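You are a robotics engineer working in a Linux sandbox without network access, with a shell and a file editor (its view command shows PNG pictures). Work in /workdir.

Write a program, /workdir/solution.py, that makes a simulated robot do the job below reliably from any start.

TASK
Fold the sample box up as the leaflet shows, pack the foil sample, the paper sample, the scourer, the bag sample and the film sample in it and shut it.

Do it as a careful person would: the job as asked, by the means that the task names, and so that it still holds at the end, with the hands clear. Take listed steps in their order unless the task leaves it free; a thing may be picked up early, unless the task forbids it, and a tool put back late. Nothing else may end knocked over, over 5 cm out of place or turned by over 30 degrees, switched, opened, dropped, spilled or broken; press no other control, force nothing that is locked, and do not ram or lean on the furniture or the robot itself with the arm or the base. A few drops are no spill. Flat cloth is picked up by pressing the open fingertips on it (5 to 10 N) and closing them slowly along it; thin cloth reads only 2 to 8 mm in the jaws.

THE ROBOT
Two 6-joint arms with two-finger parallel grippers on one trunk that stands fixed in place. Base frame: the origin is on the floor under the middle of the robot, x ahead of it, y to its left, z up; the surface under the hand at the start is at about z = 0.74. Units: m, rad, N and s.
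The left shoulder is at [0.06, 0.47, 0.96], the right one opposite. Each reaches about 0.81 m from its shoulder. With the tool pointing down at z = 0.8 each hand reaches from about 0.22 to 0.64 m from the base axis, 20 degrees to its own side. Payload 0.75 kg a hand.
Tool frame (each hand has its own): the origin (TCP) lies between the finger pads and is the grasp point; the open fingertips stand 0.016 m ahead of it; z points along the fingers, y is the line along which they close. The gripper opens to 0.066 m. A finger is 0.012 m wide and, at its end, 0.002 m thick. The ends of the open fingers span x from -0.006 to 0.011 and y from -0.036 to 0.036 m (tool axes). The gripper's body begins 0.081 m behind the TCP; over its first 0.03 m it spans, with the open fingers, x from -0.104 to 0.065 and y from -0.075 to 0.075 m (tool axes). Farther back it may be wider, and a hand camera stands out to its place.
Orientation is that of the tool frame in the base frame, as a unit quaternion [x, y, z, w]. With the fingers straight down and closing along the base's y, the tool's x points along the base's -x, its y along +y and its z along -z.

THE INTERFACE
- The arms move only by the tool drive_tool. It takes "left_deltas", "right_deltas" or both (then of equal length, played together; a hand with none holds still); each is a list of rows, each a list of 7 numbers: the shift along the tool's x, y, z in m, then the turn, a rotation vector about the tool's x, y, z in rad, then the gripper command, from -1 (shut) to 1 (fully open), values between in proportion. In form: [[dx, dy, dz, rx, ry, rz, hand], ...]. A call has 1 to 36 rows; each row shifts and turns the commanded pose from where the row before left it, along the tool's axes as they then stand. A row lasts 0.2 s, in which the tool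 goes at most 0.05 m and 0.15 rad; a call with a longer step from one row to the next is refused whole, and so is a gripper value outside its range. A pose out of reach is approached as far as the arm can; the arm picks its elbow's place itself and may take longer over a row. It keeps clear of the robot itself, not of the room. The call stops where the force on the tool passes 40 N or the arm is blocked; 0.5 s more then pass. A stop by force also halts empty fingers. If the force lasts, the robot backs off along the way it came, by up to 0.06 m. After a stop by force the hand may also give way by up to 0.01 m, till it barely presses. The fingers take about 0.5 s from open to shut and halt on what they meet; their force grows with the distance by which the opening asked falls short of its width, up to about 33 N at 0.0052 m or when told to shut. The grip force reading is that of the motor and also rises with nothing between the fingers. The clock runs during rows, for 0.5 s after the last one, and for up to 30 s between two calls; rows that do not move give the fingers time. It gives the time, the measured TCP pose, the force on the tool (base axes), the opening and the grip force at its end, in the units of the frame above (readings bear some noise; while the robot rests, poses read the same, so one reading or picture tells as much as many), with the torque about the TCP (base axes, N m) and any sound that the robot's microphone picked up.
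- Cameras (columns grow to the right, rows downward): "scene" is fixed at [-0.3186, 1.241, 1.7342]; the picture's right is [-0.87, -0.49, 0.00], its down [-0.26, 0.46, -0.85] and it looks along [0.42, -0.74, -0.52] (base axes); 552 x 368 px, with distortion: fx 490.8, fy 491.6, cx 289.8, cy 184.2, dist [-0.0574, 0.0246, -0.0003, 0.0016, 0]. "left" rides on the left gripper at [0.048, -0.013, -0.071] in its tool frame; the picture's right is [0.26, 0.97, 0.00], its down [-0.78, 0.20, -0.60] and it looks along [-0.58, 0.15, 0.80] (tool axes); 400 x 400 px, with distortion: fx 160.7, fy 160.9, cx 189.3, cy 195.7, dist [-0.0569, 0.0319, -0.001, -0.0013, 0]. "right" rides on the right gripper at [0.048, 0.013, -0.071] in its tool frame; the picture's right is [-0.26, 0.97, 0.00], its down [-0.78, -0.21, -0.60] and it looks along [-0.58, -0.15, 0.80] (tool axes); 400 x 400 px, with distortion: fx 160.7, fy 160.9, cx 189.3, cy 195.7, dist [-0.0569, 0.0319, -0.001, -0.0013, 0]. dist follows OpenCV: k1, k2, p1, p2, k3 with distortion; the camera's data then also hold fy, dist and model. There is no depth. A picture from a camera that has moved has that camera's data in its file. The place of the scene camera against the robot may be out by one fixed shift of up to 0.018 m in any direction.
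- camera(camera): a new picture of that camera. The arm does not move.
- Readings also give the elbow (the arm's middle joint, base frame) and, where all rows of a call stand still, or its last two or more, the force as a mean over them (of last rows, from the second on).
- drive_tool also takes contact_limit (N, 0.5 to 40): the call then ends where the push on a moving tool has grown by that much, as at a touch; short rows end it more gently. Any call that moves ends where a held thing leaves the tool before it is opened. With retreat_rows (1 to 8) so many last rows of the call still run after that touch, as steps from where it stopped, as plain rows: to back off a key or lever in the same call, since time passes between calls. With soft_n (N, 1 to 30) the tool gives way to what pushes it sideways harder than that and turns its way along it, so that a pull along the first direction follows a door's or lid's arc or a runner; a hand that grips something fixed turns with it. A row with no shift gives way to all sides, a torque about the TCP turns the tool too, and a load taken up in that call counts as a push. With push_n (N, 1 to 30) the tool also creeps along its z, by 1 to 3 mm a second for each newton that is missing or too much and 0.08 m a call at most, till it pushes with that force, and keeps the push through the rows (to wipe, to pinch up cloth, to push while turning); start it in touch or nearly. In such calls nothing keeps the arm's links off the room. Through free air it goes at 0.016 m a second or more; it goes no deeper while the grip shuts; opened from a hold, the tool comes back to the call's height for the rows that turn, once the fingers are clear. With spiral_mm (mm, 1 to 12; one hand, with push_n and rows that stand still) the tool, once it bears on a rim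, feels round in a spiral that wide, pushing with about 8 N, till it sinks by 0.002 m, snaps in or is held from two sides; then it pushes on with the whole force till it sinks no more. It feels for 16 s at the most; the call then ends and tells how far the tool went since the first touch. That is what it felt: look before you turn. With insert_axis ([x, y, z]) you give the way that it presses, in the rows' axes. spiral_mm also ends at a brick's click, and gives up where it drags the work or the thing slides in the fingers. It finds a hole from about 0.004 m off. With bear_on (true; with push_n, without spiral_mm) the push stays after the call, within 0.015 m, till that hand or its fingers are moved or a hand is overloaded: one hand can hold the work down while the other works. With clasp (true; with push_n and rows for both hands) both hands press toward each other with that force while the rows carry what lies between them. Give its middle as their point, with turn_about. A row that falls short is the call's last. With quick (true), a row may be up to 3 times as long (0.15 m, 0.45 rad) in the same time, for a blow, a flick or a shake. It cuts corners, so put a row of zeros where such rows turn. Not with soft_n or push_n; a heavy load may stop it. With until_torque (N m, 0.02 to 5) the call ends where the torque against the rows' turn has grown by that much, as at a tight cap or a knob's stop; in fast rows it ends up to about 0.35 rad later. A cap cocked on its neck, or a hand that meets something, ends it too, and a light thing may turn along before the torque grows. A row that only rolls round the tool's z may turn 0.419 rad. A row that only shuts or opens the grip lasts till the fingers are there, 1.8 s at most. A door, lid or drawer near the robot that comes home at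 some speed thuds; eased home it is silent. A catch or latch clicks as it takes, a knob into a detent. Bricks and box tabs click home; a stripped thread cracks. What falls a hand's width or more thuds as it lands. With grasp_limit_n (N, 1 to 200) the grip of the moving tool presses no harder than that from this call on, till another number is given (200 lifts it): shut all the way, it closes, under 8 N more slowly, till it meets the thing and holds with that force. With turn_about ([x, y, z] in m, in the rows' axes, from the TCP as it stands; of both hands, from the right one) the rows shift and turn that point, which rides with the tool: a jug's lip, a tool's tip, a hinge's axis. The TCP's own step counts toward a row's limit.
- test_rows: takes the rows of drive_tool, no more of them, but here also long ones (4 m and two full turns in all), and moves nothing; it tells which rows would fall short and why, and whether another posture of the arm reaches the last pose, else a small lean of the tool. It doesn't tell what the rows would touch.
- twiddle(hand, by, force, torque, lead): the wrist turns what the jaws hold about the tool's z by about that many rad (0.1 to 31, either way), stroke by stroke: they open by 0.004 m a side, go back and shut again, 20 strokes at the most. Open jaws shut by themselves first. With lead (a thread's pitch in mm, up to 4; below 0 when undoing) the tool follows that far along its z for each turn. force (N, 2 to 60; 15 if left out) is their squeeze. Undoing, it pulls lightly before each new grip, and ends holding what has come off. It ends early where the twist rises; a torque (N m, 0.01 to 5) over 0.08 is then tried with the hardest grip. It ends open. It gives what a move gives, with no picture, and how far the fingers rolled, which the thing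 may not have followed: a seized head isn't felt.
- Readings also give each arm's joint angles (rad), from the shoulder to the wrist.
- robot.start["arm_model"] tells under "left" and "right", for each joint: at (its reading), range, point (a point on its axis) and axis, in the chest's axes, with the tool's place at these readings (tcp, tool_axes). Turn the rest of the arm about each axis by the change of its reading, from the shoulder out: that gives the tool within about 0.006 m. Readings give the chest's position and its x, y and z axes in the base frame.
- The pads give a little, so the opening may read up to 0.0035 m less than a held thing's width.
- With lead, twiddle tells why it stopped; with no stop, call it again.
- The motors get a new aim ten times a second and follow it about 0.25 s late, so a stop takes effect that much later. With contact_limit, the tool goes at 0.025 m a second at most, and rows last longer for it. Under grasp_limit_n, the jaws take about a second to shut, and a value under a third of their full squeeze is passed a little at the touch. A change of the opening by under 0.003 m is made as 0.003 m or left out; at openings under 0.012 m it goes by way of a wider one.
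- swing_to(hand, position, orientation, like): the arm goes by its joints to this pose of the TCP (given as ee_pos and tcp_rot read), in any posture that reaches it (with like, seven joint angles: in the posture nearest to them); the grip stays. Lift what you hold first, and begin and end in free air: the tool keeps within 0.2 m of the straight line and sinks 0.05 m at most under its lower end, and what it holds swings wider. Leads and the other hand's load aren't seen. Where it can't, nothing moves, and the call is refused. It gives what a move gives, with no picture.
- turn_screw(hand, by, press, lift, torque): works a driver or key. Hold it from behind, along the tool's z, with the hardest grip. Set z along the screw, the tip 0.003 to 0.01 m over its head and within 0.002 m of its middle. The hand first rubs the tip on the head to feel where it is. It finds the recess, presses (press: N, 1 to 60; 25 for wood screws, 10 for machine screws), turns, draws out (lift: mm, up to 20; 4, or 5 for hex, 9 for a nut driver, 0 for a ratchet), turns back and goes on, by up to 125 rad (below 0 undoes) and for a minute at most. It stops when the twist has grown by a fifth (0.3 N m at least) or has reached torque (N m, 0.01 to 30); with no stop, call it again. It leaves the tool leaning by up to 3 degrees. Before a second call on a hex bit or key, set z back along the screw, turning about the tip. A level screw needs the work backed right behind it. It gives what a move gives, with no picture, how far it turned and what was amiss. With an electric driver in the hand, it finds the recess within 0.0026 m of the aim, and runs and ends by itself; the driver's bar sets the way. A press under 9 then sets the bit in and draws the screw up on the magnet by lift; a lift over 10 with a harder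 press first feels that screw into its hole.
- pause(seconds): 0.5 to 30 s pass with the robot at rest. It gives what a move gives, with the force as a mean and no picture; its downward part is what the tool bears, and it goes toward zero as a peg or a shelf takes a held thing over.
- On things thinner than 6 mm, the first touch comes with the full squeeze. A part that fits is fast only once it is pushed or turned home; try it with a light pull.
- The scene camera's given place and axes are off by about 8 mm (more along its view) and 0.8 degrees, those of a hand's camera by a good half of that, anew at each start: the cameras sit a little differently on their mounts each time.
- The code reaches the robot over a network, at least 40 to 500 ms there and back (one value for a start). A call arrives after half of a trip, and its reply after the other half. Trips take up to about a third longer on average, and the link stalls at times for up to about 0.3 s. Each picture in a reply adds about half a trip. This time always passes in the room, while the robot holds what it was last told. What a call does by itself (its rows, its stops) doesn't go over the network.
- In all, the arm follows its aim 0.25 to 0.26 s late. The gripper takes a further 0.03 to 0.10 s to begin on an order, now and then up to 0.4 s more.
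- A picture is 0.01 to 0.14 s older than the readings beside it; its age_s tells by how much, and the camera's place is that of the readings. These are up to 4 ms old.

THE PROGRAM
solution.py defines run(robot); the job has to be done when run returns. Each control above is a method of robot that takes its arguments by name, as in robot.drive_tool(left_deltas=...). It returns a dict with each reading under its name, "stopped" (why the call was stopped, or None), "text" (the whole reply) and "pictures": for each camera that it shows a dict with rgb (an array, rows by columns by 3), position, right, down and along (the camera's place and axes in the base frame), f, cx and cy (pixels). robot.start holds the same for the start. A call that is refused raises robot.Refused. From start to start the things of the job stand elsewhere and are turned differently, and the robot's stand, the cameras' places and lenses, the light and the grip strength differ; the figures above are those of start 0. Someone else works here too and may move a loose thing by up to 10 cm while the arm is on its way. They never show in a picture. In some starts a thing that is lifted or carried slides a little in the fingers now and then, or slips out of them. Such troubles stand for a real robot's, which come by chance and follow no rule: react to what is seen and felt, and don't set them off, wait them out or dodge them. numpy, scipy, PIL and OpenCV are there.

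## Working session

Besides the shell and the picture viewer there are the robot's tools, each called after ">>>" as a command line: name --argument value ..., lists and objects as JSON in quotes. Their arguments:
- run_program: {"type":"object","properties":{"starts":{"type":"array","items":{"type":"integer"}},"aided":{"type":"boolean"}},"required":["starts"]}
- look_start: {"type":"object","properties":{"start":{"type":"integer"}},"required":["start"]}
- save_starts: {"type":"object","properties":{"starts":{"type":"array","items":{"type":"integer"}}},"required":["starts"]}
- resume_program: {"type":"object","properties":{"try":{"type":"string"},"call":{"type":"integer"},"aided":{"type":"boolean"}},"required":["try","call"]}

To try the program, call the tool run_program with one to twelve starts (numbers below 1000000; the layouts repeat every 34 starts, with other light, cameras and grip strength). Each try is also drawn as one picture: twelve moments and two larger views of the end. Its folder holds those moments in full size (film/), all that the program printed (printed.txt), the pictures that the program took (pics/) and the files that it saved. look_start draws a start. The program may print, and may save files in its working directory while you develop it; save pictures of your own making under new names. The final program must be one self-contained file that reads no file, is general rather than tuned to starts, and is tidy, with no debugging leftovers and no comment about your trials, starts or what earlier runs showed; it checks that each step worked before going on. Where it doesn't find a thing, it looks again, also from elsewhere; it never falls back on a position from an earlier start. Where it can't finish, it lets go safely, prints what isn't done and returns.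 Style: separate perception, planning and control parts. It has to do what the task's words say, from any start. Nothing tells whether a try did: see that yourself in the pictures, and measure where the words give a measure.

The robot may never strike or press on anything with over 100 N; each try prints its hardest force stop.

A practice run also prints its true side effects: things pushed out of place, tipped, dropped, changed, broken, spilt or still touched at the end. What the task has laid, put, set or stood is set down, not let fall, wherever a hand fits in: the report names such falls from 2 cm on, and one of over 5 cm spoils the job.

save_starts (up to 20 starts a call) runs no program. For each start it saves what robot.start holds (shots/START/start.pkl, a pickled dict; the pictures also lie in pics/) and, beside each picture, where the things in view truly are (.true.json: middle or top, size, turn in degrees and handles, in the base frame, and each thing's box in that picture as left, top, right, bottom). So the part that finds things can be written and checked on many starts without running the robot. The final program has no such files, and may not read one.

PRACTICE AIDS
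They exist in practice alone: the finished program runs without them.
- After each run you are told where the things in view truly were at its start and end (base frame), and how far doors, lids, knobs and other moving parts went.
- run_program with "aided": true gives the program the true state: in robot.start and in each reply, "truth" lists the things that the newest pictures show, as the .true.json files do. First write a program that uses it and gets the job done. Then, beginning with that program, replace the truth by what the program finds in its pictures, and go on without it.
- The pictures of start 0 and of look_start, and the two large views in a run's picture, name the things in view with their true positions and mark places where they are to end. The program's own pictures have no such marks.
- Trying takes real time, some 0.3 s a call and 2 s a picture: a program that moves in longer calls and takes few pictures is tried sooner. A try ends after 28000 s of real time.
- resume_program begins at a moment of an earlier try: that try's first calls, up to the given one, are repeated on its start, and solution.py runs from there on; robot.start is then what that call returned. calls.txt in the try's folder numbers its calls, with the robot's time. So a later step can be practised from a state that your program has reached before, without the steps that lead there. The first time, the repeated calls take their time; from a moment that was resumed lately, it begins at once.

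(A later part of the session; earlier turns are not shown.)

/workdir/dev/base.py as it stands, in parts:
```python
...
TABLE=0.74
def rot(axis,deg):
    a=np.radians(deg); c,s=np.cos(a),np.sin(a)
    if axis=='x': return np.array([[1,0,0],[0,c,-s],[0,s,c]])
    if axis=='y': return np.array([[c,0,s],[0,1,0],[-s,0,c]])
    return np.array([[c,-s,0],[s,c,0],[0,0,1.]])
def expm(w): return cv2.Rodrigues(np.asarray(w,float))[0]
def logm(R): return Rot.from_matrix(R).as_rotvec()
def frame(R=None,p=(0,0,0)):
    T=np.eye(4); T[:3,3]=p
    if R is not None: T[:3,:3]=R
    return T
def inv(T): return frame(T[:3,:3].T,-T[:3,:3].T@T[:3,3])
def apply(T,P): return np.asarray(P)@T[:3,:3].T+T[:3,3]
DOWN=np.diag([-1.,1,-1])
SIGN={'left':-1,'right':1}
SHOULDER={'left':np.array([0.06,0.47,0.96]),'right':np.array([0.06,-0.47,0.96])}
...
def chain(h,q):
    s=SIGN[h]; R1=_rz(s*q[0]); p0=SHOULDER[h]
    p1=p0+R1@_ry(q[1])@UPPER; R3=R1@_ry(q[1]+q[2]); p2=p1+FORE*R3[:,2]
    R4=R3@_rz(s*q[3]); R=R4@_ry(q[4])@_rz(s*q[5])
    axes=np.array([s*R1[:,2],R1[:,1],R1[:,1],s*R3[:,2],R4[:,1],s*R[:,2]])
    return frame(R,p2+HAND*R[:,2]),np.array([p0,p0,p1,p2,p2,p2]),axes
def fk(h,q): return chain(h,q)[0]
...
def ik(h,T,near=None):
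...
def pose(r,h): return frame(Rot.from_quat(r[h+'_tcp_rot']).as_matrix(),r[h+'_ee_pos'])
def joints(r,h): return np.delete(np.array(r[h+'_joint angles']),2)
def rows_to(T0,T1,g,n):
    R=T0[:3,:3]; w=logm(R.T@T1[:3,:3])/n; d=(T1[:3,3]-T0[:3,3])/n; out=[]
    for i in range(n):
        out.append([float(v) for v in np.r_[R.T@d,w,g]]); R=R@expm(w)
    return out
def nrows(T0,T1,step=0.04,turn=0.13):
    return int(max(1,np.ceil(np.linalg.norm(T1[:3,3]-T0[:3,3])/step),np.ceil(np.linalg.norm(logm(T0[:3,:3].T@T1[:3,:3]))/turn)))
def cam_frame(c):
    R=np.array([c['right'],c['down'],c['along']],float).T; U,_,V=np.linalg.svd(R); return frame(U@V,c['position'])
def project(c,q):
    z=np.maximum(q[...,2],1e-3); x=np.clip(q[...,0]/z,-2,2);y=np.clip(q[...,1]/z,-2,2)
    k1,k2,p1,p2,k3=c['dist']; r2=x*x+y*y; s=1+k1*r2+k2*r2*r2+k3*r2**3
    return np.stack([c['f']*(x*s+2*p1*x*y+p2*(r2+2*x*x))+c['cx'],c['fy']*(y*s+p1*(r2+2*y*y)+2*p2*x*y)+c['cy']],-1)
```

```bash
cd /workdir; cat > dev/flat.py <<'E'
import sys; sys.path.insert(0,'/workdir/dev')
from base import *
import json,glob
def load(f):
    c=json.load(open(f[:-4]+'.json')); c['rgb']=cv2.imread(f)[:,:,::-1].copy(); return c
HALF=np.array([(43,204),(46,207),(72,207),(75,204),(105,204),(107,145),(153,145),(163,126),(164,86),(164,-86),(163,-126),(153,-145),(111,-145),(105,-150),(120,-155),(133,-168),(145,-187),(152,-203),(152,-290),(104,-310),(101,-316),(88,-363)],float)
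def outline(half=HALF): return np.vstack([half,half[::-1]*[-1,1]])/1000
def samples(poly,ds=0.006):
    P=[];N=[];I=[]
    for i,(a,b) in enumerate(zip(poly,np.roll(poly,-1,0))):
        L=np.linalg.norm(b-a); n=int(L/ds); 
        for k in range(n):
            P.append(a+(b-a)*(k+.5)/n); d=(b-a)/L; N.append([-d[1],d[0]]); I.append((i,(k+.5)/n))
    return np.array(P),np.array(N),np.array(I)
def feats(rgb):
    f=cv2.GaussianBlur(rgb.astype(np.float32),(0,0),0.7); s=f.sum(2)+15
    return (f[...,0]-f[...,1])/s, s/3
def fit(c,C,poly=None,ranges=(30,20,12,8,5,4,3,3),z=0.0025):
    """C: camera in box frame"""
    P,N,I=samples(outline() if poly is None else poly); P=np.c_[P,0*P[:,0]+z]; N=np.c_[N,0*N[:,0]]
    a,lum=feats(c['rgb']); C0=C.copy()
    for rg in ranges:
        Ci=inv(C); q=apply(Ci,P); uv=project(c,q); t=project(c,apply(Ci,P+0.001*np.c_[N[:,1],-N[:,0],0*N[:,0]]))-uv
        n=np.c_[-t[:,1],t[:,0]]; n/=np.linalg.norm(n,axis=1)[:,None]+1e-9
        n*=np.sign(((project(c,apply(Ci,P+0.001*N))-uv)*n).sum(1))[:,None]
        s=np.arange(-rg-3,rg+3.1,0.5); xy=uv[:,None]+s[None,:,None]*n[:,None]
        A=map_coordinates(a,[xy[...,1],xy[...,0]],order=1,cval=np.nan); L=map_coordinates(lum,[xy[...,1],xy[...,0]],order=1,cval=0)
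        A[L<55]=np.nan
        inn=A[:,:-12];out=A[:,12:]; g=A[:,4:-8]-A[:,8:-4]
        g=np.where((inn>0.03)&(out<-0.01)&np.isfinite(g),g,0)
        sc=g*np.exp(-0.5*(s[6:-6]/rg/1.5)**2)
        k=sc.argmax(1); ok=(sc.max(1)>0.02)&(q[:,2]>0.03)&(k>0)&(k<sc.shape[1]-1)
        i=np.where(ok)[0]; k=k[i]
        w=np.stack([g[i,np.clip(k+j,0,g.shape[1]-1)] for j in range(-2,3)],1); d=s[6:-6][k]+0.5*(w*np.arange(-2,3)).sum(1)/w.sum(1)
        if len(i)<12: return C0,None
        tgt=uv[i]+d[:,None]*n[i]
        for it in range(4):
            res=lambda C:((project(c,apply(inv(C),P[i]))-tgt)*n[i]).sum(1)
            r0=res(C); J=np.stack([(res(C@frame(expm(e[:3]),e[3:]))-r0)/1e-4 for e in np.eye(6)*1e-4],1)
            W=1/(1+(r0/max(0.7,rg/4))**2)/max(1,rg/3)**2
            D=inv(C0)@C; x=np.r_[logm(D[:3,:3]),D[:3,3]]; pr=np.diag(1/np.array([.1,.1,.1,.015,.015,.015])**2)*(4 if rg>5 else 0.2)
            H=J.T@(J*W[:,None]); e=-np.linalg.solve(H+pr,J.T@(W*r0)+pr@x); C=C@frame(expm(e[:3]),e[3:])
    r0=res(C)
    return C,dict(n=len(i),rms=np.sqrt(np.mean(np.minimum(r0**2,4))),H=H,uv=tgt,I=I[i],r=r0,P=P[i],nrm=n[i])
def draw(c,C,info=None,poly=None):
    im=cv2.resize(c['rgb'],None,fx=2,fy=2,interpolation=cv2.INTER_CUBIC); P=samples(outline() if poly is None else poly,0.002)[0]; q=apply(inv(C),np.c_[P,0*P[:,0]+.0025])
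    for p in project(c,q[q[:,2]>0.02]): cv2.circle(im,(int(p[0]*2+1),int(p[1]*2+1)),1,(255,0,0),-1)
    return im[:,:,::-1]
def mount(h):
    s=-SIGN[h]; return cam_frame(dict(right=[.2563*s,.9666,0],down=[-.7763,.2052*s,-.596],along=[-.576,.1528*s,.803],position=[.0477,-.0126*s,-.0712]))
def truebox(start):
    T={}
    for c in ('scene','left','right'):
        for t in json.load(open(f'/workdir/shots/{start%34}/pics/000_{c}.true.json'))['things']: T[t['name']]=t
    b=T['sample box']; c=np.array(b['centre'][:2]); a=np.radians(b['yaw']+180)
    for n in ('sample box lid flap','sample box lid'):
        if n in T: d=c-np.array(T[n]['centre'][:2]); a=np.arctan2(d[1],d[0])-np.pi/2; break
    return frame(rot('z',np.degrees(a)),[*c,TABLE])
if __name__=='__main__':
    for st in (8,5):
        B=truebox(st); data=[]; ims=[]
        for f in sorted(glob.glob(f'runs/005_start{st}/pics/*.png')):
            if 'scene' in f: continue
            h='left' if 'left' in f else 'right'
            c=load(f); C0=inv(B)@cam_frame(c); C,info=fit(c,C0)
            if info is None: continue
            T0=B@C0@inv(mount(h)); T=B@C@inv(mount(h)); q=ik(h,T0)
            sd=np.sqrt(np.diag(np.linalg.inv(info['H'])))
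            if st==8: print(f[-13:-4],info['n'],'%.2f'%info['rms'],'dp',np.round((T-T0)[:3,3]*1000,1),'w',np.round(np.degrees(logm(T[:3,:3]@T0[:3,:3].T)),1),'dq',np.round(np.degrees(ik(h,T,q)-q),1) if q is not None and ik(h,T,q) is not None else None,'sd %.1f'%(sd[3:].max()*1000))
            data.append((h,f,c,C0,C,info)); ims.append(cv2.resize(draw(c,C),(300,300),interpolation=cv2.INTER_AREA))
        pickle.dump(data,open(f'tmp/cal{st}.pkl','wb'))
        if st==8: cv2.imwrite('tmp/a.png',np.vstack([np.hstack(ims[r*12:r*12+6]) for r in range(4) if len(ims)>=r*12+6]))
E
python3 dev/flat.py
```

```text
/000_left 179 0.37 dp [-0.9  8.6 -3.5] w [ 3.1 -2.2 -5.4] dq [ 1.1 -0.8  2.1 -3.6  0.2 -4.8] sd 2.2
000_right 72 0.35 dp [-9.3  2.5 -3.8] w [-3.4 -5.5  5.7] dq [ 3.3 -4.   6.4 -5.2 -6.4 -1.1] sd 17.5
/003_left 124 0.34 dp [-1.  -0.9 -8.6] w [ 4.4 -2.6 -8.1] dq [ 0.2  1.5 -1.7 -3.6  2.2 -5.7] sd 1.7
/006_left 144 0.33 dp [ 4.6  5.9 -7.4] w [ 3.3 -1.9 -7.6] dq [ 0.2  1.9 -2.5 -3.7  2.9 -5.4] sd 1.3
/008_left 100 0.26 dp [-0.5 -0.7  0.4] w [ 3.9 -0.9 -5.8] dq [ 1.4  2.1 -3.4 -3.4  3.6 -4.4] sd 3.6
/011_left 182 0.46 dp [-8.   1.6 -9.1] w [ 3.5 -3.  -7.6] dq [ 1.4  0.6  0.1 -3.4  1.  -4.9] sd 1.1
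/013_left 172 0.27 dp [ -0.3   5.4 -11.5] w [ 3.9 -3.7 -7.1] dq [-0.   1.1 -0.4 -2.8  1.7 -6.6] sd 1.8
/016_left 160 0.29 dp [ 7.2  4.6 -2.6] w [ 5.  -2.7 -7. ] dq [-0.2  1.  -1.4 -2.4  2.1 -7. ] sd 1.4
/018_left 184 0.39 dp [ 7.3  6.7 -2.9] w [ 4.3 -1.4 -6.3] dq [ 0.3  1.9 -2.9 -3.6  3.  -5.7] sd 1.8
/020_left 131 0.37 dp [ 5.8  0.4 -5.9] w [ 3.8 -2.8 -6.8] dq [ 0.7  3.2 -5.6 -4.1  3.9 -4.5] sd 1.1
/023_left 142 0.24 dp [ 6.6 -1.6 -3.3] w [ 4.9 -2.5 -7.3] dq [ 0.4  1.9 -3.1 -3.5  2.8 -5.7] sd 1.2
/025_left 127 0.31 dp [10.1  2.6  3.3] w [ 5.3 -2.  -6.3] dq [ 0.1  1.3 -2.3 -3.3  2.4 -6.3] sd 1.9
/028_left 116 0.30 dp [ -0.    1.1 -10.6] w [ 3.7 -3.8 -7.1] dq [ 0.5  1.8 -2.5 -4.1  2.2 -4.8] sd 2.5
/030_left 135 0.44 dp [ 2.5  8.7 -0.4] w [ 4.3 -2.2 -5.8] dq [ 0.5 -0.5  1.4 -3.3  0.7 -5.4] sd 1.9
/033_left 155 0.49 dp [-1.4  4.4 -6.6] w [ 4.8 -2.7 -7.3] dq [ 0.8  0.7  0.  -3.6  1.2 -5.1] sd 0.8
/035_left 99 0.29 dp [ 4.9 -1.2 -5.9] w [ 3.4 -3.1 -7.8] dq [ 0.3  2.  -3.1 -3.6  2.8 -5.4] sd 1.6
/038_left 119 0.25 dp [ 6.5  2.7 -7.3] w [ 3.3 -3.  -7.5] dq [ 0.1  2.  -2.8 -3.5  2.7 -5.6] sd 1.4
/040_left 136 0.33 dp [ 9.2 -1.6 -1.3] w [ 4.2 -3.2 -5.6] dq [ 0.3  3.7 -6.7 -2.9  4.2 -6.2] sd 2.5
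/042_left 102 0.37 dp [ 4.  -4.3 -5. ] w [ 4.  -3.7 -7.4] dq [ 0.5  2.  -3.1 -3.4  2.6 -5.6] sd 2.7
/045_left 155 0.24 dp [ 2.1 -2.5 -7.2] w [ 3.8 -2.8 -7.6] dq [ 0.9  2.1 -3.2 -4.5  2.5 -4. ] sd 1.0
/047_left 162 0.44 dp [ 1.4  8.  -5.5] w [ 4.1 -2.4 -6.9] dq [ 0.5  0.4  0.  -3.3  1.4 -5.7] sd 0.9
/050_left 133 0.29 dp [-2.7  0.4 -3.9] w [ 3.6 -1.8 -5.9] dq [ 1.6  1.7 -2.6 -3.7  3.  -4. ] sd 3.0
/052_left 146 0.42 dp [ 4.2  8.7 -4.6] w [ 4.  -2.7 -6.5] dq [ 0.2  0.5 -0.2 -3.1  1.6 -6.1] sd 1.5
/055_left 145 0.24 dp [ 5.8  1.6 -4.8] w [ 4.8 -2.9 -7.5] dq [-0.3  1.4 -1.9 -1.9  2.3 -7.7] sd 1.4
059_right 145 0.43 dp [-1.2 14.5  0.8] w [-0.6 -4.6  6.4] dq [ 2.   0.7 -0.6 -3.6 -2.3 -2.7] sd 1.9
062_right 118 0.31 dp [-4.9  9.4 -5.6] w [-3.9 -5.3  4.4] dq [ 2.8 -0.4  1.3 -5.1 -3.3 -1.7] sd 3.3
064_right 135 0.42 dp [-8.7 15.6 -0.5] w [-1.8 -4.9  6.4] dq [ 3.3  0.5  0.2 -5.7 -2.  -0.3] sd 1.6
067_right 168 0.57 dp [-2.4 13.4  2.6] w [-1.8 -4.1  6.5] dq [ 2.6  0.3  0.1 -4.7 -1.7 -1.8] sd 1.0
070_right 84 0.26 dp [-9.  23.7  3.9] w [-2.2 -4.6  6.1] dq [ 2.9  1.3 -2.3 -5.2 -0.3 -0.8] sd 3.4
072_right 102 0.32 dp [-1.8 15.7  1.5] w [-2.9 -2.9  4.6] dq [ 2.8  2.2 -3.9 -4.1  1.3 -2. ] sd 4.6
075_right 175 0.33 dp [ 3.3  9.7 -0.2] w [-1.4 -5.   4.7] dq [ 2.   0.8 -1.3 -3.6 -1.7 -2.5] sd 2.9
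077_right 75 0.36 dp [-7.  17.2  0.6] w [-2.4 -4.4  6.2] dq [ 2.8  0.3  0.2 -4.9 -2.  -1.3] sd 5.1
080_right 115 0.32 dp [ 0.7 15.5  0.5] w [-1.3 -2.5  5.5] dq [ 2.1  1.8 -2.9 -3.   0.2 -2.9] sd 2.4
082_right 134 0.33 dp [-0.6 13.5 -4.6] w [-1.1 -4.8  4.3] dq [ 2.1  1.5 -2.  -3.7 -1.4 -2.4] sd 1.6
084_right 129 0.56 dp [-1.4 14.9  0.4] w [-0.3 -3.9  6.7] dq [ 2.   0.8 -1.1 -3.  -1.8 -3.1] sd 1.4
087_right 87 0.28 dp [-3.1 15.8 -0.2] w [-2.8 -5.   4.8] dq [ 2.5  1.1 -2.2 -5.5 -0.8 -0.4] sd 2.4
089_right 93 0.24 dp [-8.5 16.   1.9] w [-0.5 -4.   7.4] dq [ 1.9  0.4 -0.2 -2.7 -2.5 -4.1] sd 2.4
092_right 104 0.45 dp [-2.2 13.6  4.1] w [-1.7 -4.   7.2] dq [ 2.6  0.4 -0.9 -4.7 -0.7 -1.9] sd 3.6
094_right 150 0.36 dp [-1.9 11.7 -3.8] w [-1.8 -4.2  5.2] dq [ 2.6  0.7 -0.5 -4.1 -1.7 -2. ] sd 2.3
097_right 132 0.33 dp [-0.5 13.5 -1.7] w [-1.  -4.8  5.3] dq [ 2.   1.1 -1.4 -3.5 -1.7 -2.7] sd 1.1
099_right 102 0.28 dp [-2.6 15.2  1.9] w [-0.3 -3.9  6.8] dq [ 1.6  0.7 -0.9 -2.5 -2.2 -4.2] sd 4.3
101_right 96 0.29 dp [-4.1 15.8 -7.2] w [-1.2 -5.4  4.2] dq [ 2.7  1.4 -1.8 -4.5 -2.  -1.4] sd 2.9
103_right 102 0.31 dp [-0.3 15.3 -1.8] w [-2.2 -3.5  4.2] dq [ 2.4  3.1 -5.5 -3.9  1.4 -2.1] sd 2.8
106_right 166 0.29 dp [ 0.9 19.7  4.7] w [-1.1 -2.9  5.9] dq [ 1.8  1.9 -3.2 -2.8 -0.4 -3.6] sd 1.5
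109_right 132 0.47 dp [-7.1  8.5 -4.1] w [-1.1 -5.7  5.4] dq [ 2.9 -0.8  2.5 -5.2 -4.2 -1.1] sd 1.8
111_right 102 0.28 dp [-2.9 20.5  5. ] w [-2.8 -2.6  5.3] dq [ 2.9  2.2 -4.  -3.5  1.8 -2.3] sd 4.4
/112_left 58 0.36 dp [-8.9 14.4 -5. ] w [ 2.9 -1.  -5.7] dq [ 0.3 -2.4  3.1 -3.  -0.3 -5.3] sd 19.6
```

View /workdir/tmp/a.png

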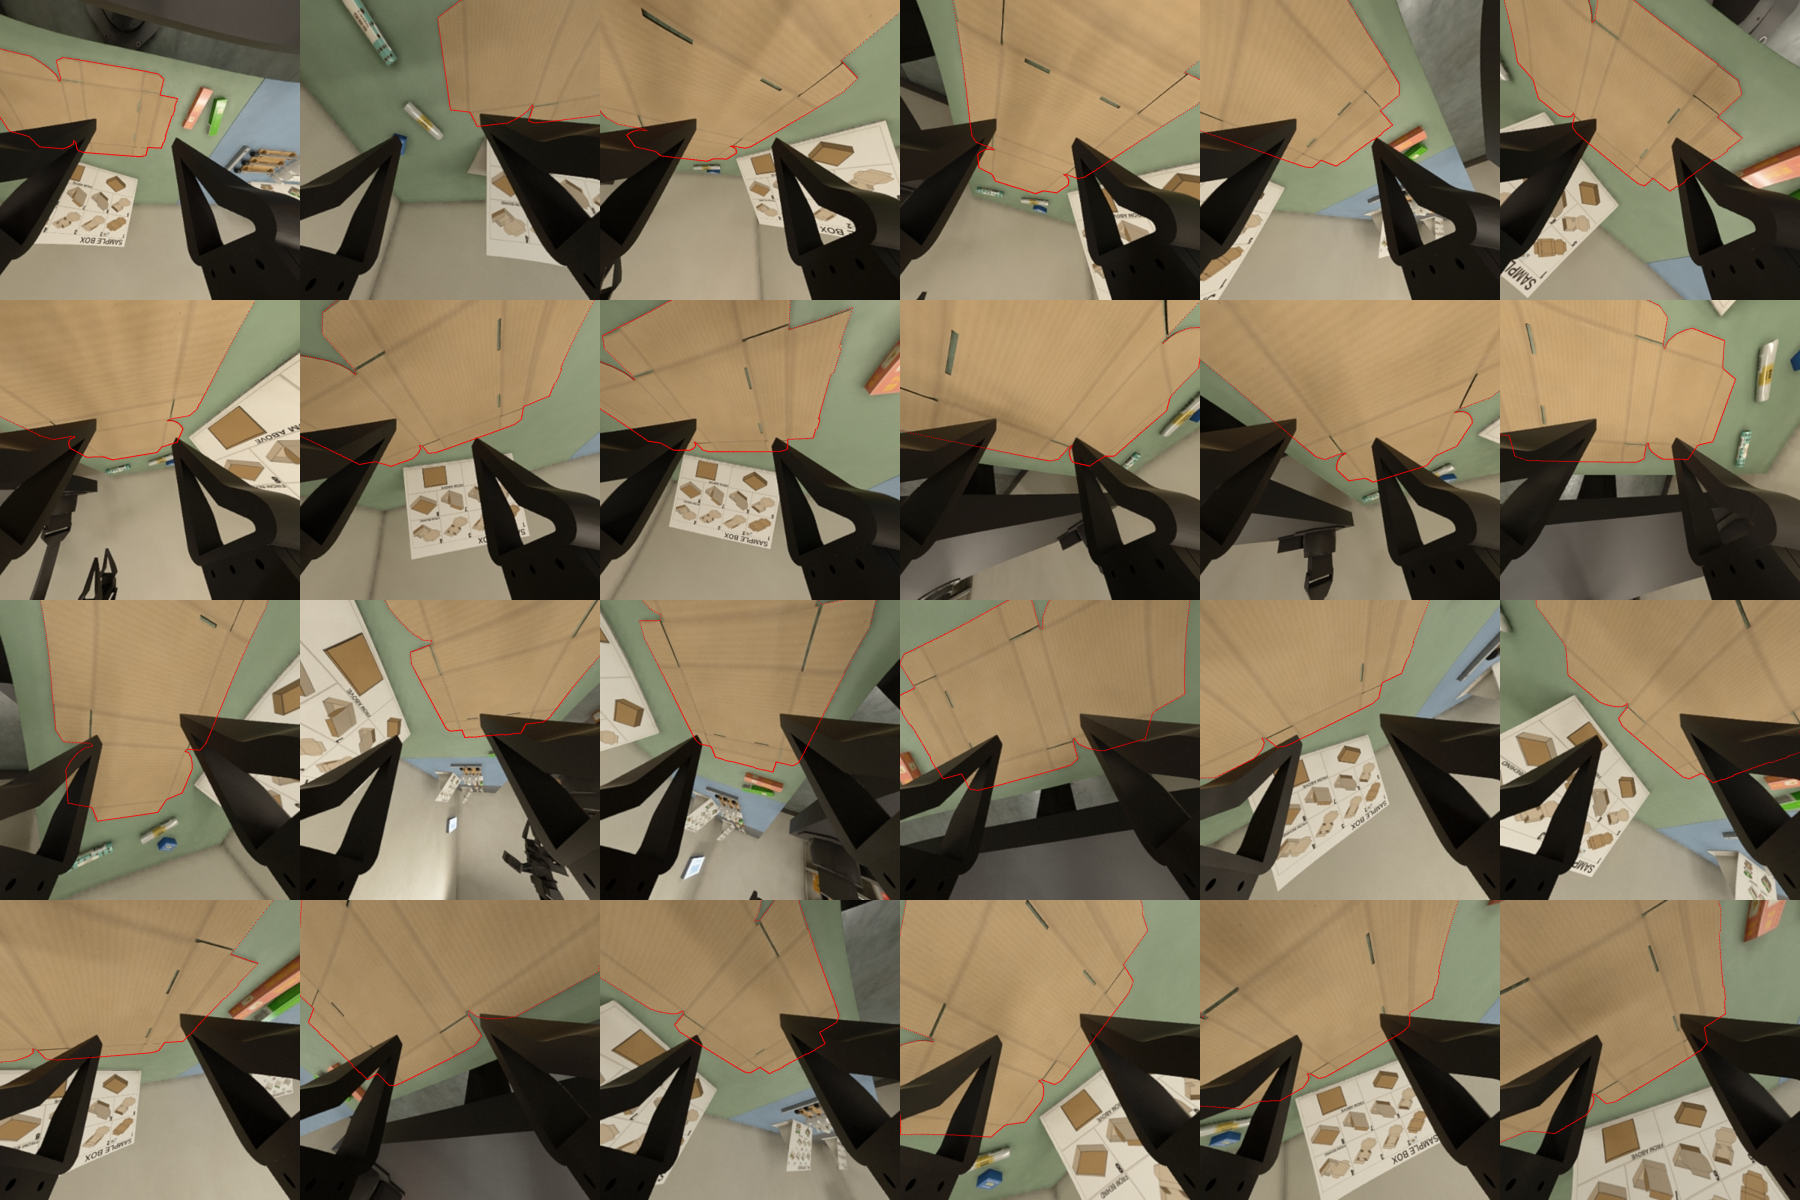

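```bash
cd /workdir; cat > dev/bundle.py <<'E'
from flat import *
from scipy.optimize import least_squares
def grav(h,q):
    T,P,A=chain(h,q)
    pts=[(0.5*(P[1]+P[2]),0.8,1),(0.5*(P[2]+P[3]),0.9,2),(P[3]+0.07*T[:3,2],0.8,4)]
    return np.array([sum(np.cross(p-P[j],[0,0,-9.8*m])@A[j] for p,m,k in pts if k>=j or k==4) for j in range(6)])
def model(h,q,x):
    qq=q+x[0:6]+x[18:24]*grav(h,q)
    S=frame(p=SHOULDER[h])
    T=S@frame(expm(x[12:15]),x[15:18])@inv(S)@fk(h,qq)
    T=T@frame(p=x[24:27])
    return T@mount(h)@frame(expm(x[6:9]),x[9:12])
if __name__=='__main__':
  for st in (8,5):
    B=truebox(st); data=pickle.load(open(f'tmp/cal{st}.pkl','rb'))
    for h in SIGN:
        D=[];prev=None
        for hh,f,c,C0,C,info in data:
            if hh!=h: continue
            q=ik(h,B@C0@inv(mount(h)))
            if q is None or info['rms']>0.7: continue
            D.append((q,c,info,C))
        for name,free in (('off+mount',list(range(12))),('+grav',list(range(12))+[19,20,21,22]),('+base',list(range(18))),('all',list(range(18))+[19,20,21,22])):
            sig=np.r_[[.1]*6,[.01]*3,[.005]*3,[.03]*3,[.01]*3,[.02]*6,[.001]*3]
            def res(z,each=False):
                x=np.zeros(27);x[free]=z; out=[]
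                for q,c,info,C in D:
                    Cm=inv(B)@model(h,q,x); out.append(((project(c,apply(inv(Cm),info['P']))-info['uv'])*info['nrm']).sum(1))
                if each: return x,out
                return np.r_[np.concatenate(out)/3,z/sig[free]]
            s=least_squares(res,np.zeros(len(free)),loss='soft_l1',x_scale=sig[free]); x,out=res(s.x,True)
            e=np.array([((inv(B)@model(h,q,x)@inv(mount(h)))-(C@inv(mount(h))))[:3,3] for q,c,info,C in D])*1000
            print(st,h,name,len(D),'px %.2f'%np.concatenate(out).std(),'tcp sd',e.std(0).round(1),'q',np.degrees(x[:6]).round(1),'m',np.degrees(x[6:9]).round(1),(x[9:12]*1000).round(1),'b',np.degrees(x[12:15]).round(1),(x[15:18]*1000).round(1),'g',np.degrees(x[19:23]).round(2))
E
python3 dev/bundle.py
```

```text
8 left off+mount 24 px 0.76 tcp sd [2.  1.8 1.5] q [ 0.9  0.8 -1.  -3.7  1.6 -5. ] m [ 0.2 -0.  -0. ] [ 5.9 -4.2 -0.9] b [0. 0. 0.] [0. 0. 0.] g [0. 0. 0. 0.]
8 left +grav 24 px 0.56 tcp sd [2.5 1.8 1.4] q [ 0.9  2.3 -2.  -3.7  1.8 -5. ] m [ 0.2 -0.  -0. ] [ 5.8 -2.5 -3.2] b [0. 0. 0.] [0. 0. 0.] g [-0.11  0.1  -0.66  0.19]
8 left +base 24 px 0.45 tcp sd [1.7 1.6 1. ] q [ 1.   0.1 -0.1 -3.5  1.6 -4.9] m [0.1 0.  0. ] [ 5.4 -3.3 -3. ] b [ 0.2 -0.2 -0.1] [ 4.7 -4.5 -2.5] g [0. 0. 0. 0.]
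8 left all 24 px 0.45 tcp sd [1.8 1.6 1. ] q [ 1.   0.5 -0.2 -3.5  1.6 -4.9] m [ 0.1  0.  -0. ] [ 5.4 -3.4 -2.7] b [ 0.1 -0.3 -0.1] [ 4.5 -4.  -1.8] g [-0.01  0.01  0.19 -0.01]
8 right off+mount 23 px 1.07 tcp sd [3.7 2.2 1.8] q [ 2.   0.4  0.1 -3.8 -2.4 -2.7] m [ 0.6  0.  -0. ] [ 2.6  1.4 -0.8] b [0. 0. 0.] [0. 0. 0.] g [0. 0. 0. 0.]
8 right +grav 23 px 0.88 tcp sd [3.7 2.1 1.7] q [ 2.1  0.3  0.6 -3.9 -2.2 -2.5] m [ 0.6  0.1 -0. ] [ 2.3  1.3 -1. ] b [0. 0. 0.] [0. 0. 0.] g [ 0.02 -0.16  0.58 -2.19]
8 right +base 23 px 0.53 tcp sd [2.9 2.3 1.8] q [ 1.1 -0.2 -0.8 -4.  -2.2 -3.4] m [ 0.6  0.1 -0. ] [ 2.5 -0.8  2.6] b [-0.9  0.7  0.1] [-11.2   4.2   3.7] g [0. 0. 0. 0.]
8 right all 23 px 0.52 tcp sd [2.9 2.3 1.9] q [ 1.1 -0.8 -0.5 -4.1 -2.  -3.4] m [ 0.5  0.1 -0. ] [ 2.6  0.8 -0. ] b [-1.1  0.9  0.1] [-10.4   5.   -0.3] g [ 0.01 -0.06 -0.79 -0.72]
5 left off+mount 24 px 0.49 tcp sd [2.7 2.1 1.1] q [ 1.6 -0.  -0.  -4.4 -0.2  2.5] m [-0.4  0.2  0.1] [ 2.9 -2.7  6.9] b [0. 0. 0.] [0. 0. 0.] g [0. 0. 0. 0.]
5 left +grav 24 px 0.46 tcp sd [2.9 2.  1. ] q [ 1.6  0.6 -0.3 -4.3 -0.1  2.5] m [-0.4  0.2  0.1] [ 2.7 -1.9  5.8] b [0. 0. 0.] [0. 0. 0.] g [-0.05  0.   -0.2  -0.22]
5 left +base 24 px 0.43 tcp sd [2.6 2.  0.9] q [ 1.3 -0.1  0.1 -4.4 -0.1  2.3] m [-0.4  0.2  0.1] [ 3.  -1.2  5.1] b [-0.1  0.1 -0.1] [-0.3 -2.9 -2.1] g [0. 0. 0. 0.]
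5 left all 24 px 0.43 tcp sd [2.6 2.  0.9] q [ 1.3  0.1 -0.1 -4.4 -0.   2.3] m [-0.4  0.2  0.1] [ 3.1 -0.6  4.3] b [-0.1  0.1 -0.1] [-0.4 -2.6 -2.8] g [-0.01  0.01 -0.19 -0.31]
5 right off+mount 23 px 0.98 tcp sd [2.6 1.7 1.5] q [ 0.3 -0.3  0.9  1.1 -2.9  2.2] m [0.2 0.2 0.1] [ 2.7 -2.9  1.6] b [0. 0. 0.] [0. 0. 0.] g [0. 0. 0. 0.]
5 right +grav 23 px 0.71 tcp sd [2.6 1.7 1.4] q [ 0.3 -1.4  1.5  1.  -2.8  2.3] m [0.2 0.1 0.1] [ 3.  -4.2  2.9] b [0. 0. 0.] [0. 0. 0.] g [ 0.09 -0.09  0.93 -1.43]
5 right +base 23 px 0.55 tcp sd [2.5 2.  1.4] q [-0.3  0.3 -0.4  0.8 -2.7  1.8] m [0.2 0.1 0.1] [ 3.8 -4.8  4.8] b [-0.1  0.  -0. ] [-10.9  -1.3   2.4] g [0. 0. 0. 0.]
5 right all 23 px 0.54 tcp sd [2.5 1.9 1.3] q [-0.2 -0.3  0.1  0.9 -2.5  1.9] m [0.2 0.1 0.1] [ 3.7 -3.5  2.6] b [-0.2  0.1 -0. ] [-9.  -0.2 -1.4] g [ 0.03 -0.07 -0.28 -0.87]
```

```bash
cd /workdir; cat > dev/bundle2.py <<'E'
from bundle import *
import flat
half=HALF.copy()
sets=[]
for st in (8,5):
    B=truebox(st); data=pickle.load(open(f'tmp/cal{st}.pkl','rb'))
    for h in SIGN:
        D=[]
        for hh,f,c,C0,C,info in data:
            if hh!=h: continue
            q=ik(h,B@C0@inv(mount(h)))
            if q is None or info['rms']>0.7: continue
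            D.append([q,c,info,C])
        sets.append((h,B,D,np.zeros(27)))
free=list(range(18)); sig=np.r_[[.1]*6,[.01]*3,[.005]*3,[.03]*3,[.01]*3,[.02]*6,[.001]*3]
def pts(half,info,z):
    poly=outline(half); i=info['I'][:,0].astype(int); t=info['I'][:,1:]
    return np.c_[poly[i]*(1-t)+poly[(i+1)%len(poly)]*t,0*t+z]
def resid(v):
    hf=HALF+v[:HALF.size].reshape(-1,2); out=[(hf-HALF).ravel()/2,[(hf[8,0]-164.4)*10,(hf[9,0]-164.4)*10]]; k=HALF.size
    df,dcx,dcy=v[-4:-1]; bias=v[-1]
    for h,B,D,x0 in sets:
        x=np.zeros(27); x[free]=v[k:k+18]*sig[free]; out.append(v[k:k+18]); k+=18
        for q,c,info,C in D:
            Cm=inv(B)@model(h,q,x); out.append((((project(c,apply(inv(Cm),pts(hf,info,0.0025)))-info['uv'])*info['nrm']).sum(1)+bias)/2)
    return np.concatenate(out)
v=np.zeros(HALF.size+72+4)
for it in range(5):
    r=resid(v); J=np.stack([(resid(v+e*1e-3)-r)/1e-3 for e in np.eye(len(v))],1); W=1/(1+(r/0.4)**2) if it>1 else np.ones(len(r))
    W[:HALF.size+2]=1
    v-=np.linalg.solve(J.T@(J*W[:,None])+1e-6*np.eye(len(v)),J.T@(W*r)); print(2*r.std())
print((HALF+v[:HALF.size].reshape(-1,2)).round(1).tolist(),v[-1])
k=HALF.size; hf=HALF+v[:k].reshape(-1,2)
for h,B,D,x0 in sets:
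    x=np.zeros(27); x[free]=v[k:k+18]*sig[free]; k+=18; e=[];rr=[]
    for q,c,info,C in D:
        Cm=inv(B)@model(h,q,x); C2,i2=fit(c,Cm,outline(hf),(3,3)); e.append(((Cm-C2)@inv(mount(h)))[:3,3]*1000); rr.append(i2['rms'])
    print(h,np.std(e,0).round(1),np.median(np.abs(e),0).round(1),np.mean(rr).round(2),'q',np.degrees(x[:6]).round(1),'m',np.degrees(x[6:9]).round(1),(x[9:12]*1000).round(1),'b',np.degrees(x[12:15]).round(1),(x[15:18]*1000).round(1))
E
time python3 dev/bundle2.py; python3 - <<'E'
import cv2,numpy as np
ims=[cv2.imread(f'/workdir/shots/{i}/pics/000_left.png')[120:240,90:290] for i in range(12)]
ims=[cv2.resize(i,None,fx=2,fy=2,interpolation=cv2.INTER_CUBIC) for i in ims]
for im in ims:
    for p in ((129,158),(236,184)): cv2.circle(im,((p[0]-90)*2,(p[1]-120)*2),2,(0,0,255),-1)
cv2.imwrite('/workdir/tmp/a.png',np.vstack([np.hstack(ims[r:r+4]) for r in (0,4,8)]))
E
```

```text
10.569135181324851
0.9937012898978723
0.3347595279825861
0.33594317658340495
0.33688225266732363
[[43.0, 203.9], [46.0, 206.9], [72.0, 206.9], [75.0, 204.7], [104.0, 203.5], [106.8, 145.2], [152.7, 145.6], [162.0, 126.4], [164.4, 85.3], [164.3, -85.0], [162.0, -127.4], [152.6, -147.1], [109.8, -146.7], [103.5, -149.7], [120.2, -156.0], [132.7, -168.6], [144.5, -187.1], [152.0, -203.1], [152.0, -288.4], [105.2, -307.9], [100.0, -316.3], [88.1, -360.9]] -0.03750945526580352
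left [0.5 1.3 0.6] [0.3 0.2 0.4] 0.23 q [ 0.8 -0.1  0.  -3.5  1.6 -4.9] m [ 0.1 -0.  -0. ] [ 5.5 -3.1 -3. ] b [ 0.4 -0.1 -0.2] [ 4.7 -5.9 -1.4]
right [0.9 0.5 0.5] [0.4 0.3 0.3] 0.24 q [ 1.2  0.  -0.6 -4.  -2.3 -3.4] m [ 0.7  0.  -0. ] [ 2.7 -0.1  2.3] b [-0.4  0.3  0.1] [-10.4   1.7  -0.2]
left [1.3 0.7 1.2] [0.6 0.4 0.3] 0.26 q [ 1.3 -0.3  0.2 -4.4 -0.2  2.3] m [-0.4  0.2  0.1] [ 3.2 -1.3  5.3] b [ 0.2  0.2 -0.1] [-0.5 -4.4 -0. ]
right [0.6 0.6 0.5] [0.6 0.3 0.3] 0.28 q [-0.3  0.4 -0.3  0.9 -2.8  1.8] m [0.3 0.1 0.1] [ 3.7 -4.6  4.8] b [ 0.2 -0.1 -0. ] [-10.8  -3.    0.2]
real	0m25.535s
user	0m26.119s
sys	0m0.112s
```

View /workdir/tmp/a.png

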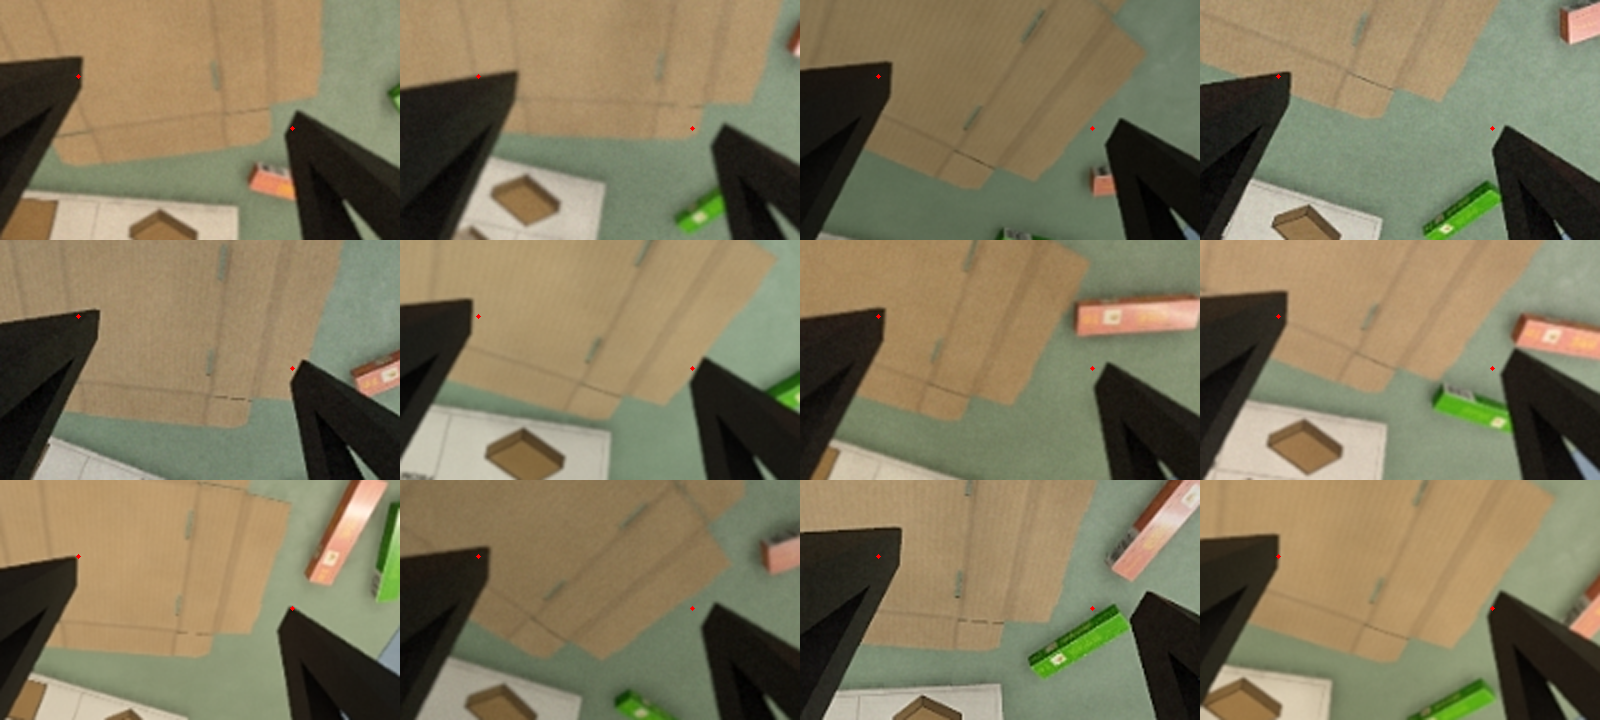

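```bash
cd /workdir; cat > dev/h1.py <<'E'
CAL8={'left':np.r_[np.radians([0.8,-0.1,0,-3.5,1.6,-4.9,.1,0,0]),.0055,-.0031,-.003,np.radians([.4,-.1,-.2]),.0047,-.0059,-.0014],
 'right':np.r_[np.radians([1.2,0,-.6,-4,-2.3,-3.4,.7,0,0]),.0027,-.0001,.0023,np.radians([-.4,.3,.1]),-.0104,.0017,-.0002]}
def mount(h):
    s=-SIGN[h]; return cam_frame(dict(right=[.2563*s,.9666,0],down=[-.7763,.2052*s,-.596],along=[-.576,.1528*s,.803],position=[.0477,-.0126*s,-.0712]))
def aim(az,lean,spin=0,side=0):
    """fingers point toward azimuth az, leaning lean deg from straight down; spin about the fingers"""
    return rot('z',az)@rot('x',side)@rot('y',-lean)@DOWN@rot('z',spin)
class H:
    def __init__(s,robot,cal=CAL8):
        s.robot=robot; s.r=robot.start; s.cal=cal; s.cmd={h:pose(s.r,h) for h in SIGN}; s.g={h:1 if s.r[h+'_finger_gap']>0.06 else -1 for h in SIGN}; s.log=[]; s.T={}; s.note(s.r); s.out=open('out.txt','w'); s.goal={h:s.true(h) for h in SIGN}
    def p(s,*a): print(*a,file=s.out,flush=True)
    def note(s,r):
        for t in r.get('truth',[]): s.T[t['name'].replace('sample box ','')]=t
        s.fresh=[t['name'].replace('sample box ','') for t in r.get('truth',[])]
    def base(s,h):
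        x=s.cal[h]; S=frame(p=SHOULDER[h]); return S@frame(expm(x[12:15]),x[15:18])@inv(S)
    def q(s,h):
        q=joints(s.r,h); return q
    def true(s,h): return s.base(h)@fk(h,s.q(h)+s.cal[h][:6])
    def tocmd(s,h,T):
        q=ik(h,inv(s.base(h))@T,s.q(h))
        if q is None: raise Exception('unreachable %s %s'%(h,T[:3,3]))
        return fk(h,q-s.cal[h][:6])
    def call(s,name,**k):
        r=getattr(s.robot,name)(**k); s.note(r)
        if 'time' in r: s.r=r
        s.log.append((name,k,r,{h:s.cmd[h].copy() for h in SIGN})); return r
    def cam(s,*hs):
        for h in hs: s.call('camera',camera=h)
    def move(s,left=None,right=None,gl=None,gr=None,step=0.04,turn=0.13,wait=0,**kw):
        W={h:(w if isinstance(w,list) else [w]) for h,w in (('left',left),('right',right)) if w is not None}
        if gl is not None: s.g['left']=gl
        if gr is not None: s.g['right']=gr
        rows={h:[] for h in W}
        for i in range(max(len(w) for w in W.values())):
            C={h:s.tocmd(h,W[h][min(i,len(W[h])-1)]) for h in W}; n=max(nrows(s.cmd[h],C[h],step,turn) for h in W)
            for h in W: rows[h]+=rows_to(s.cmd[h],C[h],s.g[h],n); s.cmd[h]=C[h]; s.goal[h]=W[h][-1]
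        for h in W: rows[h]+=[[0]*6+[s.g[h]]]*wait
        N=len(rows[list(W)[0]])
        for i in range(0,N,36):
            r=s.call('drive_tool',**{h+'_deltas':rows[h][i:i+36] for h in W},**kw)
            if r['stopped'] or 'out of reach' in r['text']:
                s.p('STOP',r['stopped'],[l for l in r['text'].split('\n') if 'reach' in l])
                for h in W: s.cmd[h]=pose(r,h)
                break
        return r
    def box(s):
        b=s.T['sample box']; return frame(rot('z',(b['yaw']+360)%360-180),[*b['centre'][:2],TABLE])
    def show(s,tag,B,hands=SIGN,parts=()):
        t=''
        for h in hands:
            T=s.true(h); t+=' %s tip%s err%s F%s gap %.1f'%(h[0],(apply(inv(B)@T,[0.0025,0,0.016])*1000).round(1),(B[:3,:3].T@(T-s.goal[h])[:3,3]*1000).round(1),(B[:3,:3].T@s.r[h+'_ft_force']).round(0),s.r[h+'_finger_gap']*1000)
        b=s.T['sample box']
        s.p('#%d %s t%.0f'%(len(s.log),tag,s.r['time']),t,'box',(apply(inv(B),b['centre'])*1000).round(0),b['yaw'],b['tilt'],' '.join('%s=%s%s'%(n,s.T[n]['now'],'' if n in s.fresh else '?') for n in parts if n in s.T))
def run(robot):
    s=H(robot)
    try: exp(s)
    finally: pickle.dump(s.log,open('log.pkl','wb'))
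def tip(B,p,R,y=0,x=0.0025):
    R=B[:3,:3]@R; return frame(R,apply(B,np.array(p)/1000)-R@[x,y,0.016])
E
cat > dev/e.py <<'E'
def exp(s):
    import os
    s.p(os.getcwd(),os.path.exists('/workdir/dev/base.py'))
    B=s.box()
    # look at the right gripper from the left camera
    s.move(left=frame(aim(-60,45),[0.33,0.10,0.98]),right=frame(aim(0,0),[0.42,-0.14,0.92]),gl=-1); s.cam('left','right')
    s.move(right=frame(aim(0,0,-60),[0.42,-0.14,0.92])); s.cam('left')
    s.move(right=frame(aim(0,0,-60),[0.42,-0.14,0.92]),gr=-1,wait=3); s.cam('left','right')
    s.move(right=frame(aim(0,0,30),[0.42,-0.14,0.92]),gr=-1,wait=3); s.cam('left')
    s.move(right=frame(aim(0,0,30),[0.42,-0.14,0.92]),gr=1,wait=3); s.cam('left')
    s.move(left=tip(B,[0,215,60],aim(-90,20)),right=tip(B,[-20,-30,40],aim(60,20)),gl=-1,gr=-1)
    s.show('over',B)
    s.move(right=tip(B,[-20,-30,15],aim(60,20))); s.show('near',B,['right'])
    for z in (10,6,3,0,-3,-6,-9,-12,-15):
        s.move(right=tip(B,[-20,-30,z],aim(60,20)),wait=2); s.show('z%d'%z,B,['right'])
    s.move(left=tip(B,[0,215,20],aim(-90,20))); s.show('near',B,['left'])
    r=s.move(left=tip(B,[0,215,-20],aim(-90,20)),contact_limit=6); s.show('touch',B,['left']); s.p(r['text'])
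    for i in range(2):
        s.call('drive_tool',left_deltas=[[0]*6+[-1]]*3); s.show('rest',B,['left'])
    s.move(left=tip(B,[0,215,-5],aim(-90,20))); s.show('down',B,['left'])
    s.cam('right','left')
    P=('front wall','wall top','inner wall')
    for y in (210,205,200,197):
        s.move(left=tip(B,[0,y,-5],aim(-90,20))); s.show('in',B,['left'],P)
    for y,z in ((197,5),(196,15),(194,25),(190,35),(185,45)):
        s.move(left=tip(B,[0,y,z],aim(-90,20)),step=0.005); s.cam('right');s.show('up',B,['left'],P)
E
cat > mk.sh <<'E'
cat dev/base.py dev/h1.py dev/e.py > solution.py
E
sh mk.sh
```

```text
(no output)
```

>>> run_program --starts '[8]' --aided true

```text
start 8: the program ran to its end; ended at 53 s after 44 calls; force stops 0; side effects: none; picture: runs/006_start8/film.png
truly, at the start (base frame, m): sample box middle [0.435, 0.021, 0.741], turned -179.0 degrees; foil sample middle [0.352, 0.297, 0.751], turned -5.0 degrees; sample box inside top [0.435, 0.019, 0.743], turned -179.0 degrees; paper sample middle [0.37, 0.386, 0.751], turned -163.0 degrees; scourer middle [0.618, -0.522, 0.751], turned 153.0 degrees; bag sample middle [0.338, -0.469, 0.753], turned 20.0 degrees; film sample middle [0.549, -0.414, 0.753], turned 32.0 degrees; sample box lid flap middle [0.439, -0.315, 0.741], turned to 0.0 degrees (shut 90.0, open 0.0); sample box lid middle [0.437, -0.208, 0.741], turned to 0.0 degrees (shut 90.0, open 0.0); sample box left lid wing middle [0.563, -0.21, 0.741], turned to 0.0 degrees (shut 90.0, open 0.0); sample box right lid wing middle [0.311, -0.213, 0.741], turned to 0.0 degrees (shut 90.0, open 0.0); sample box right side middle [0.298, 0.019, 0.741], turned to 0.0 degrees (shut 90.0, open 0.0); sample box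 right front ear middle [0.297, 0.134, 0.741], turned to -0.0 degrees (shut 90.0, open 0.0); sample box back wall middle [0.436, -0.096, 0.741], turned to -0.0 degrees (shut 90.0, open 0.0); sample box front wall middle [0.433, 0.137, 0.741], turned to -0.0 degrees (shut 90.0, open 0.0); sample box right back ear middle [0.3, -0.096, 0.741], turned to 0.0 degrees (shut 90.0, open 0.0)
truly, at the end (base frame, m): sample box middle [0.437, 0.018, 0.742], turned -179.0 degrees; foil sample middle [0.352, 0.297, 0.751], turned -5.0 degrees; paper sample middle [0.37, 0.386, 0.751], turned -163.0 degrees; scourer middle [0.618, -0.522, 0.751], turned 153.0 degrees; bag sample middle [0.338, -0.469, 0.753], turned 20.0 degrees; film sample middle [0.549, -0.414, 0.753], turned 32.0 degrees; sample box inner wall middle [0.435, 0.196, 0.742], turned to -0.0 degrees (shut 90.0, open 0.0); sample box wall top middle [0.435, 0.166, 0.742], turned to -0.0 degrees (shut 90.0, open 0.0); sample box front wall middle [0.436, 0.135, 0.742], turned to 0.0 degrees (shut 90.0, open 0.0); sample box back wall middle [0.439, -0.098, 0.741], turned to -0.0 degrees (shut 90.0, open 0.0); sample box right side middle [0.301, 0.016, 0.742], turned to 0.0 degrees (shut 90.0, open 0.0); sample box right back ear middle [0.303, -0.099, 0.742], turned to 0.0 degrees (shut 90.0, open 0.0); sample box left side middle [0.574, 0.021, 0.742], turned to 0.0 degrees (shut 90.0, open 0.0); sample box right front ear middle [0.299, 0.131, 0.742], turned to 0.0 degrees (shut 90.0, open 0.0); sample box left front ear middle [0.572, 0.136, 0.742], turned to 0.0 degrees (shut 90.0, open 0.0); sample box left back ear middle [0.576, -0.094, 0.742], turned to 0.0 degrees (shut 90.0, open 0.0)
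truly, parts that move: sample box lid flap turns from 90 (shut) to 0 (open) degrees: 0 at the start, 0 to 0 on the way, 0 at the end; sample box lid turns from 90 (shut) to 0 (open) degrees: 0 at the start, 0 to 0 on the way, 0 at the end; sample box left lid wing turns from 90 (shut) to 0 (open) degrees: 0 at the start, 0 to 0 on the way, 0 at the end; sample box right lid wing turns from 90 (shut) to 0 (open) degrees: 0 at the start, 0 to 0 on the way, 0 at the end; sample box right side turns from 90 (shut) to 0 (open) degrees: 0 at the start, 0 to 0 on the way, 0 at the end; sample box right front ear turns from 90 (shut) to 0 (open) degrees: -0 at the start, -0 to -0 on the way, 0 at the end; sample box back wall turns from 90 (shut) to 0 (open) degrees: -0 at the start, -0 to -0 on the way, -0 at the end; sample box front wall turns from 90 (shut) to 0 (open) degrees: -0 at the start, -0 to -0 on the way, 0 at the end
```

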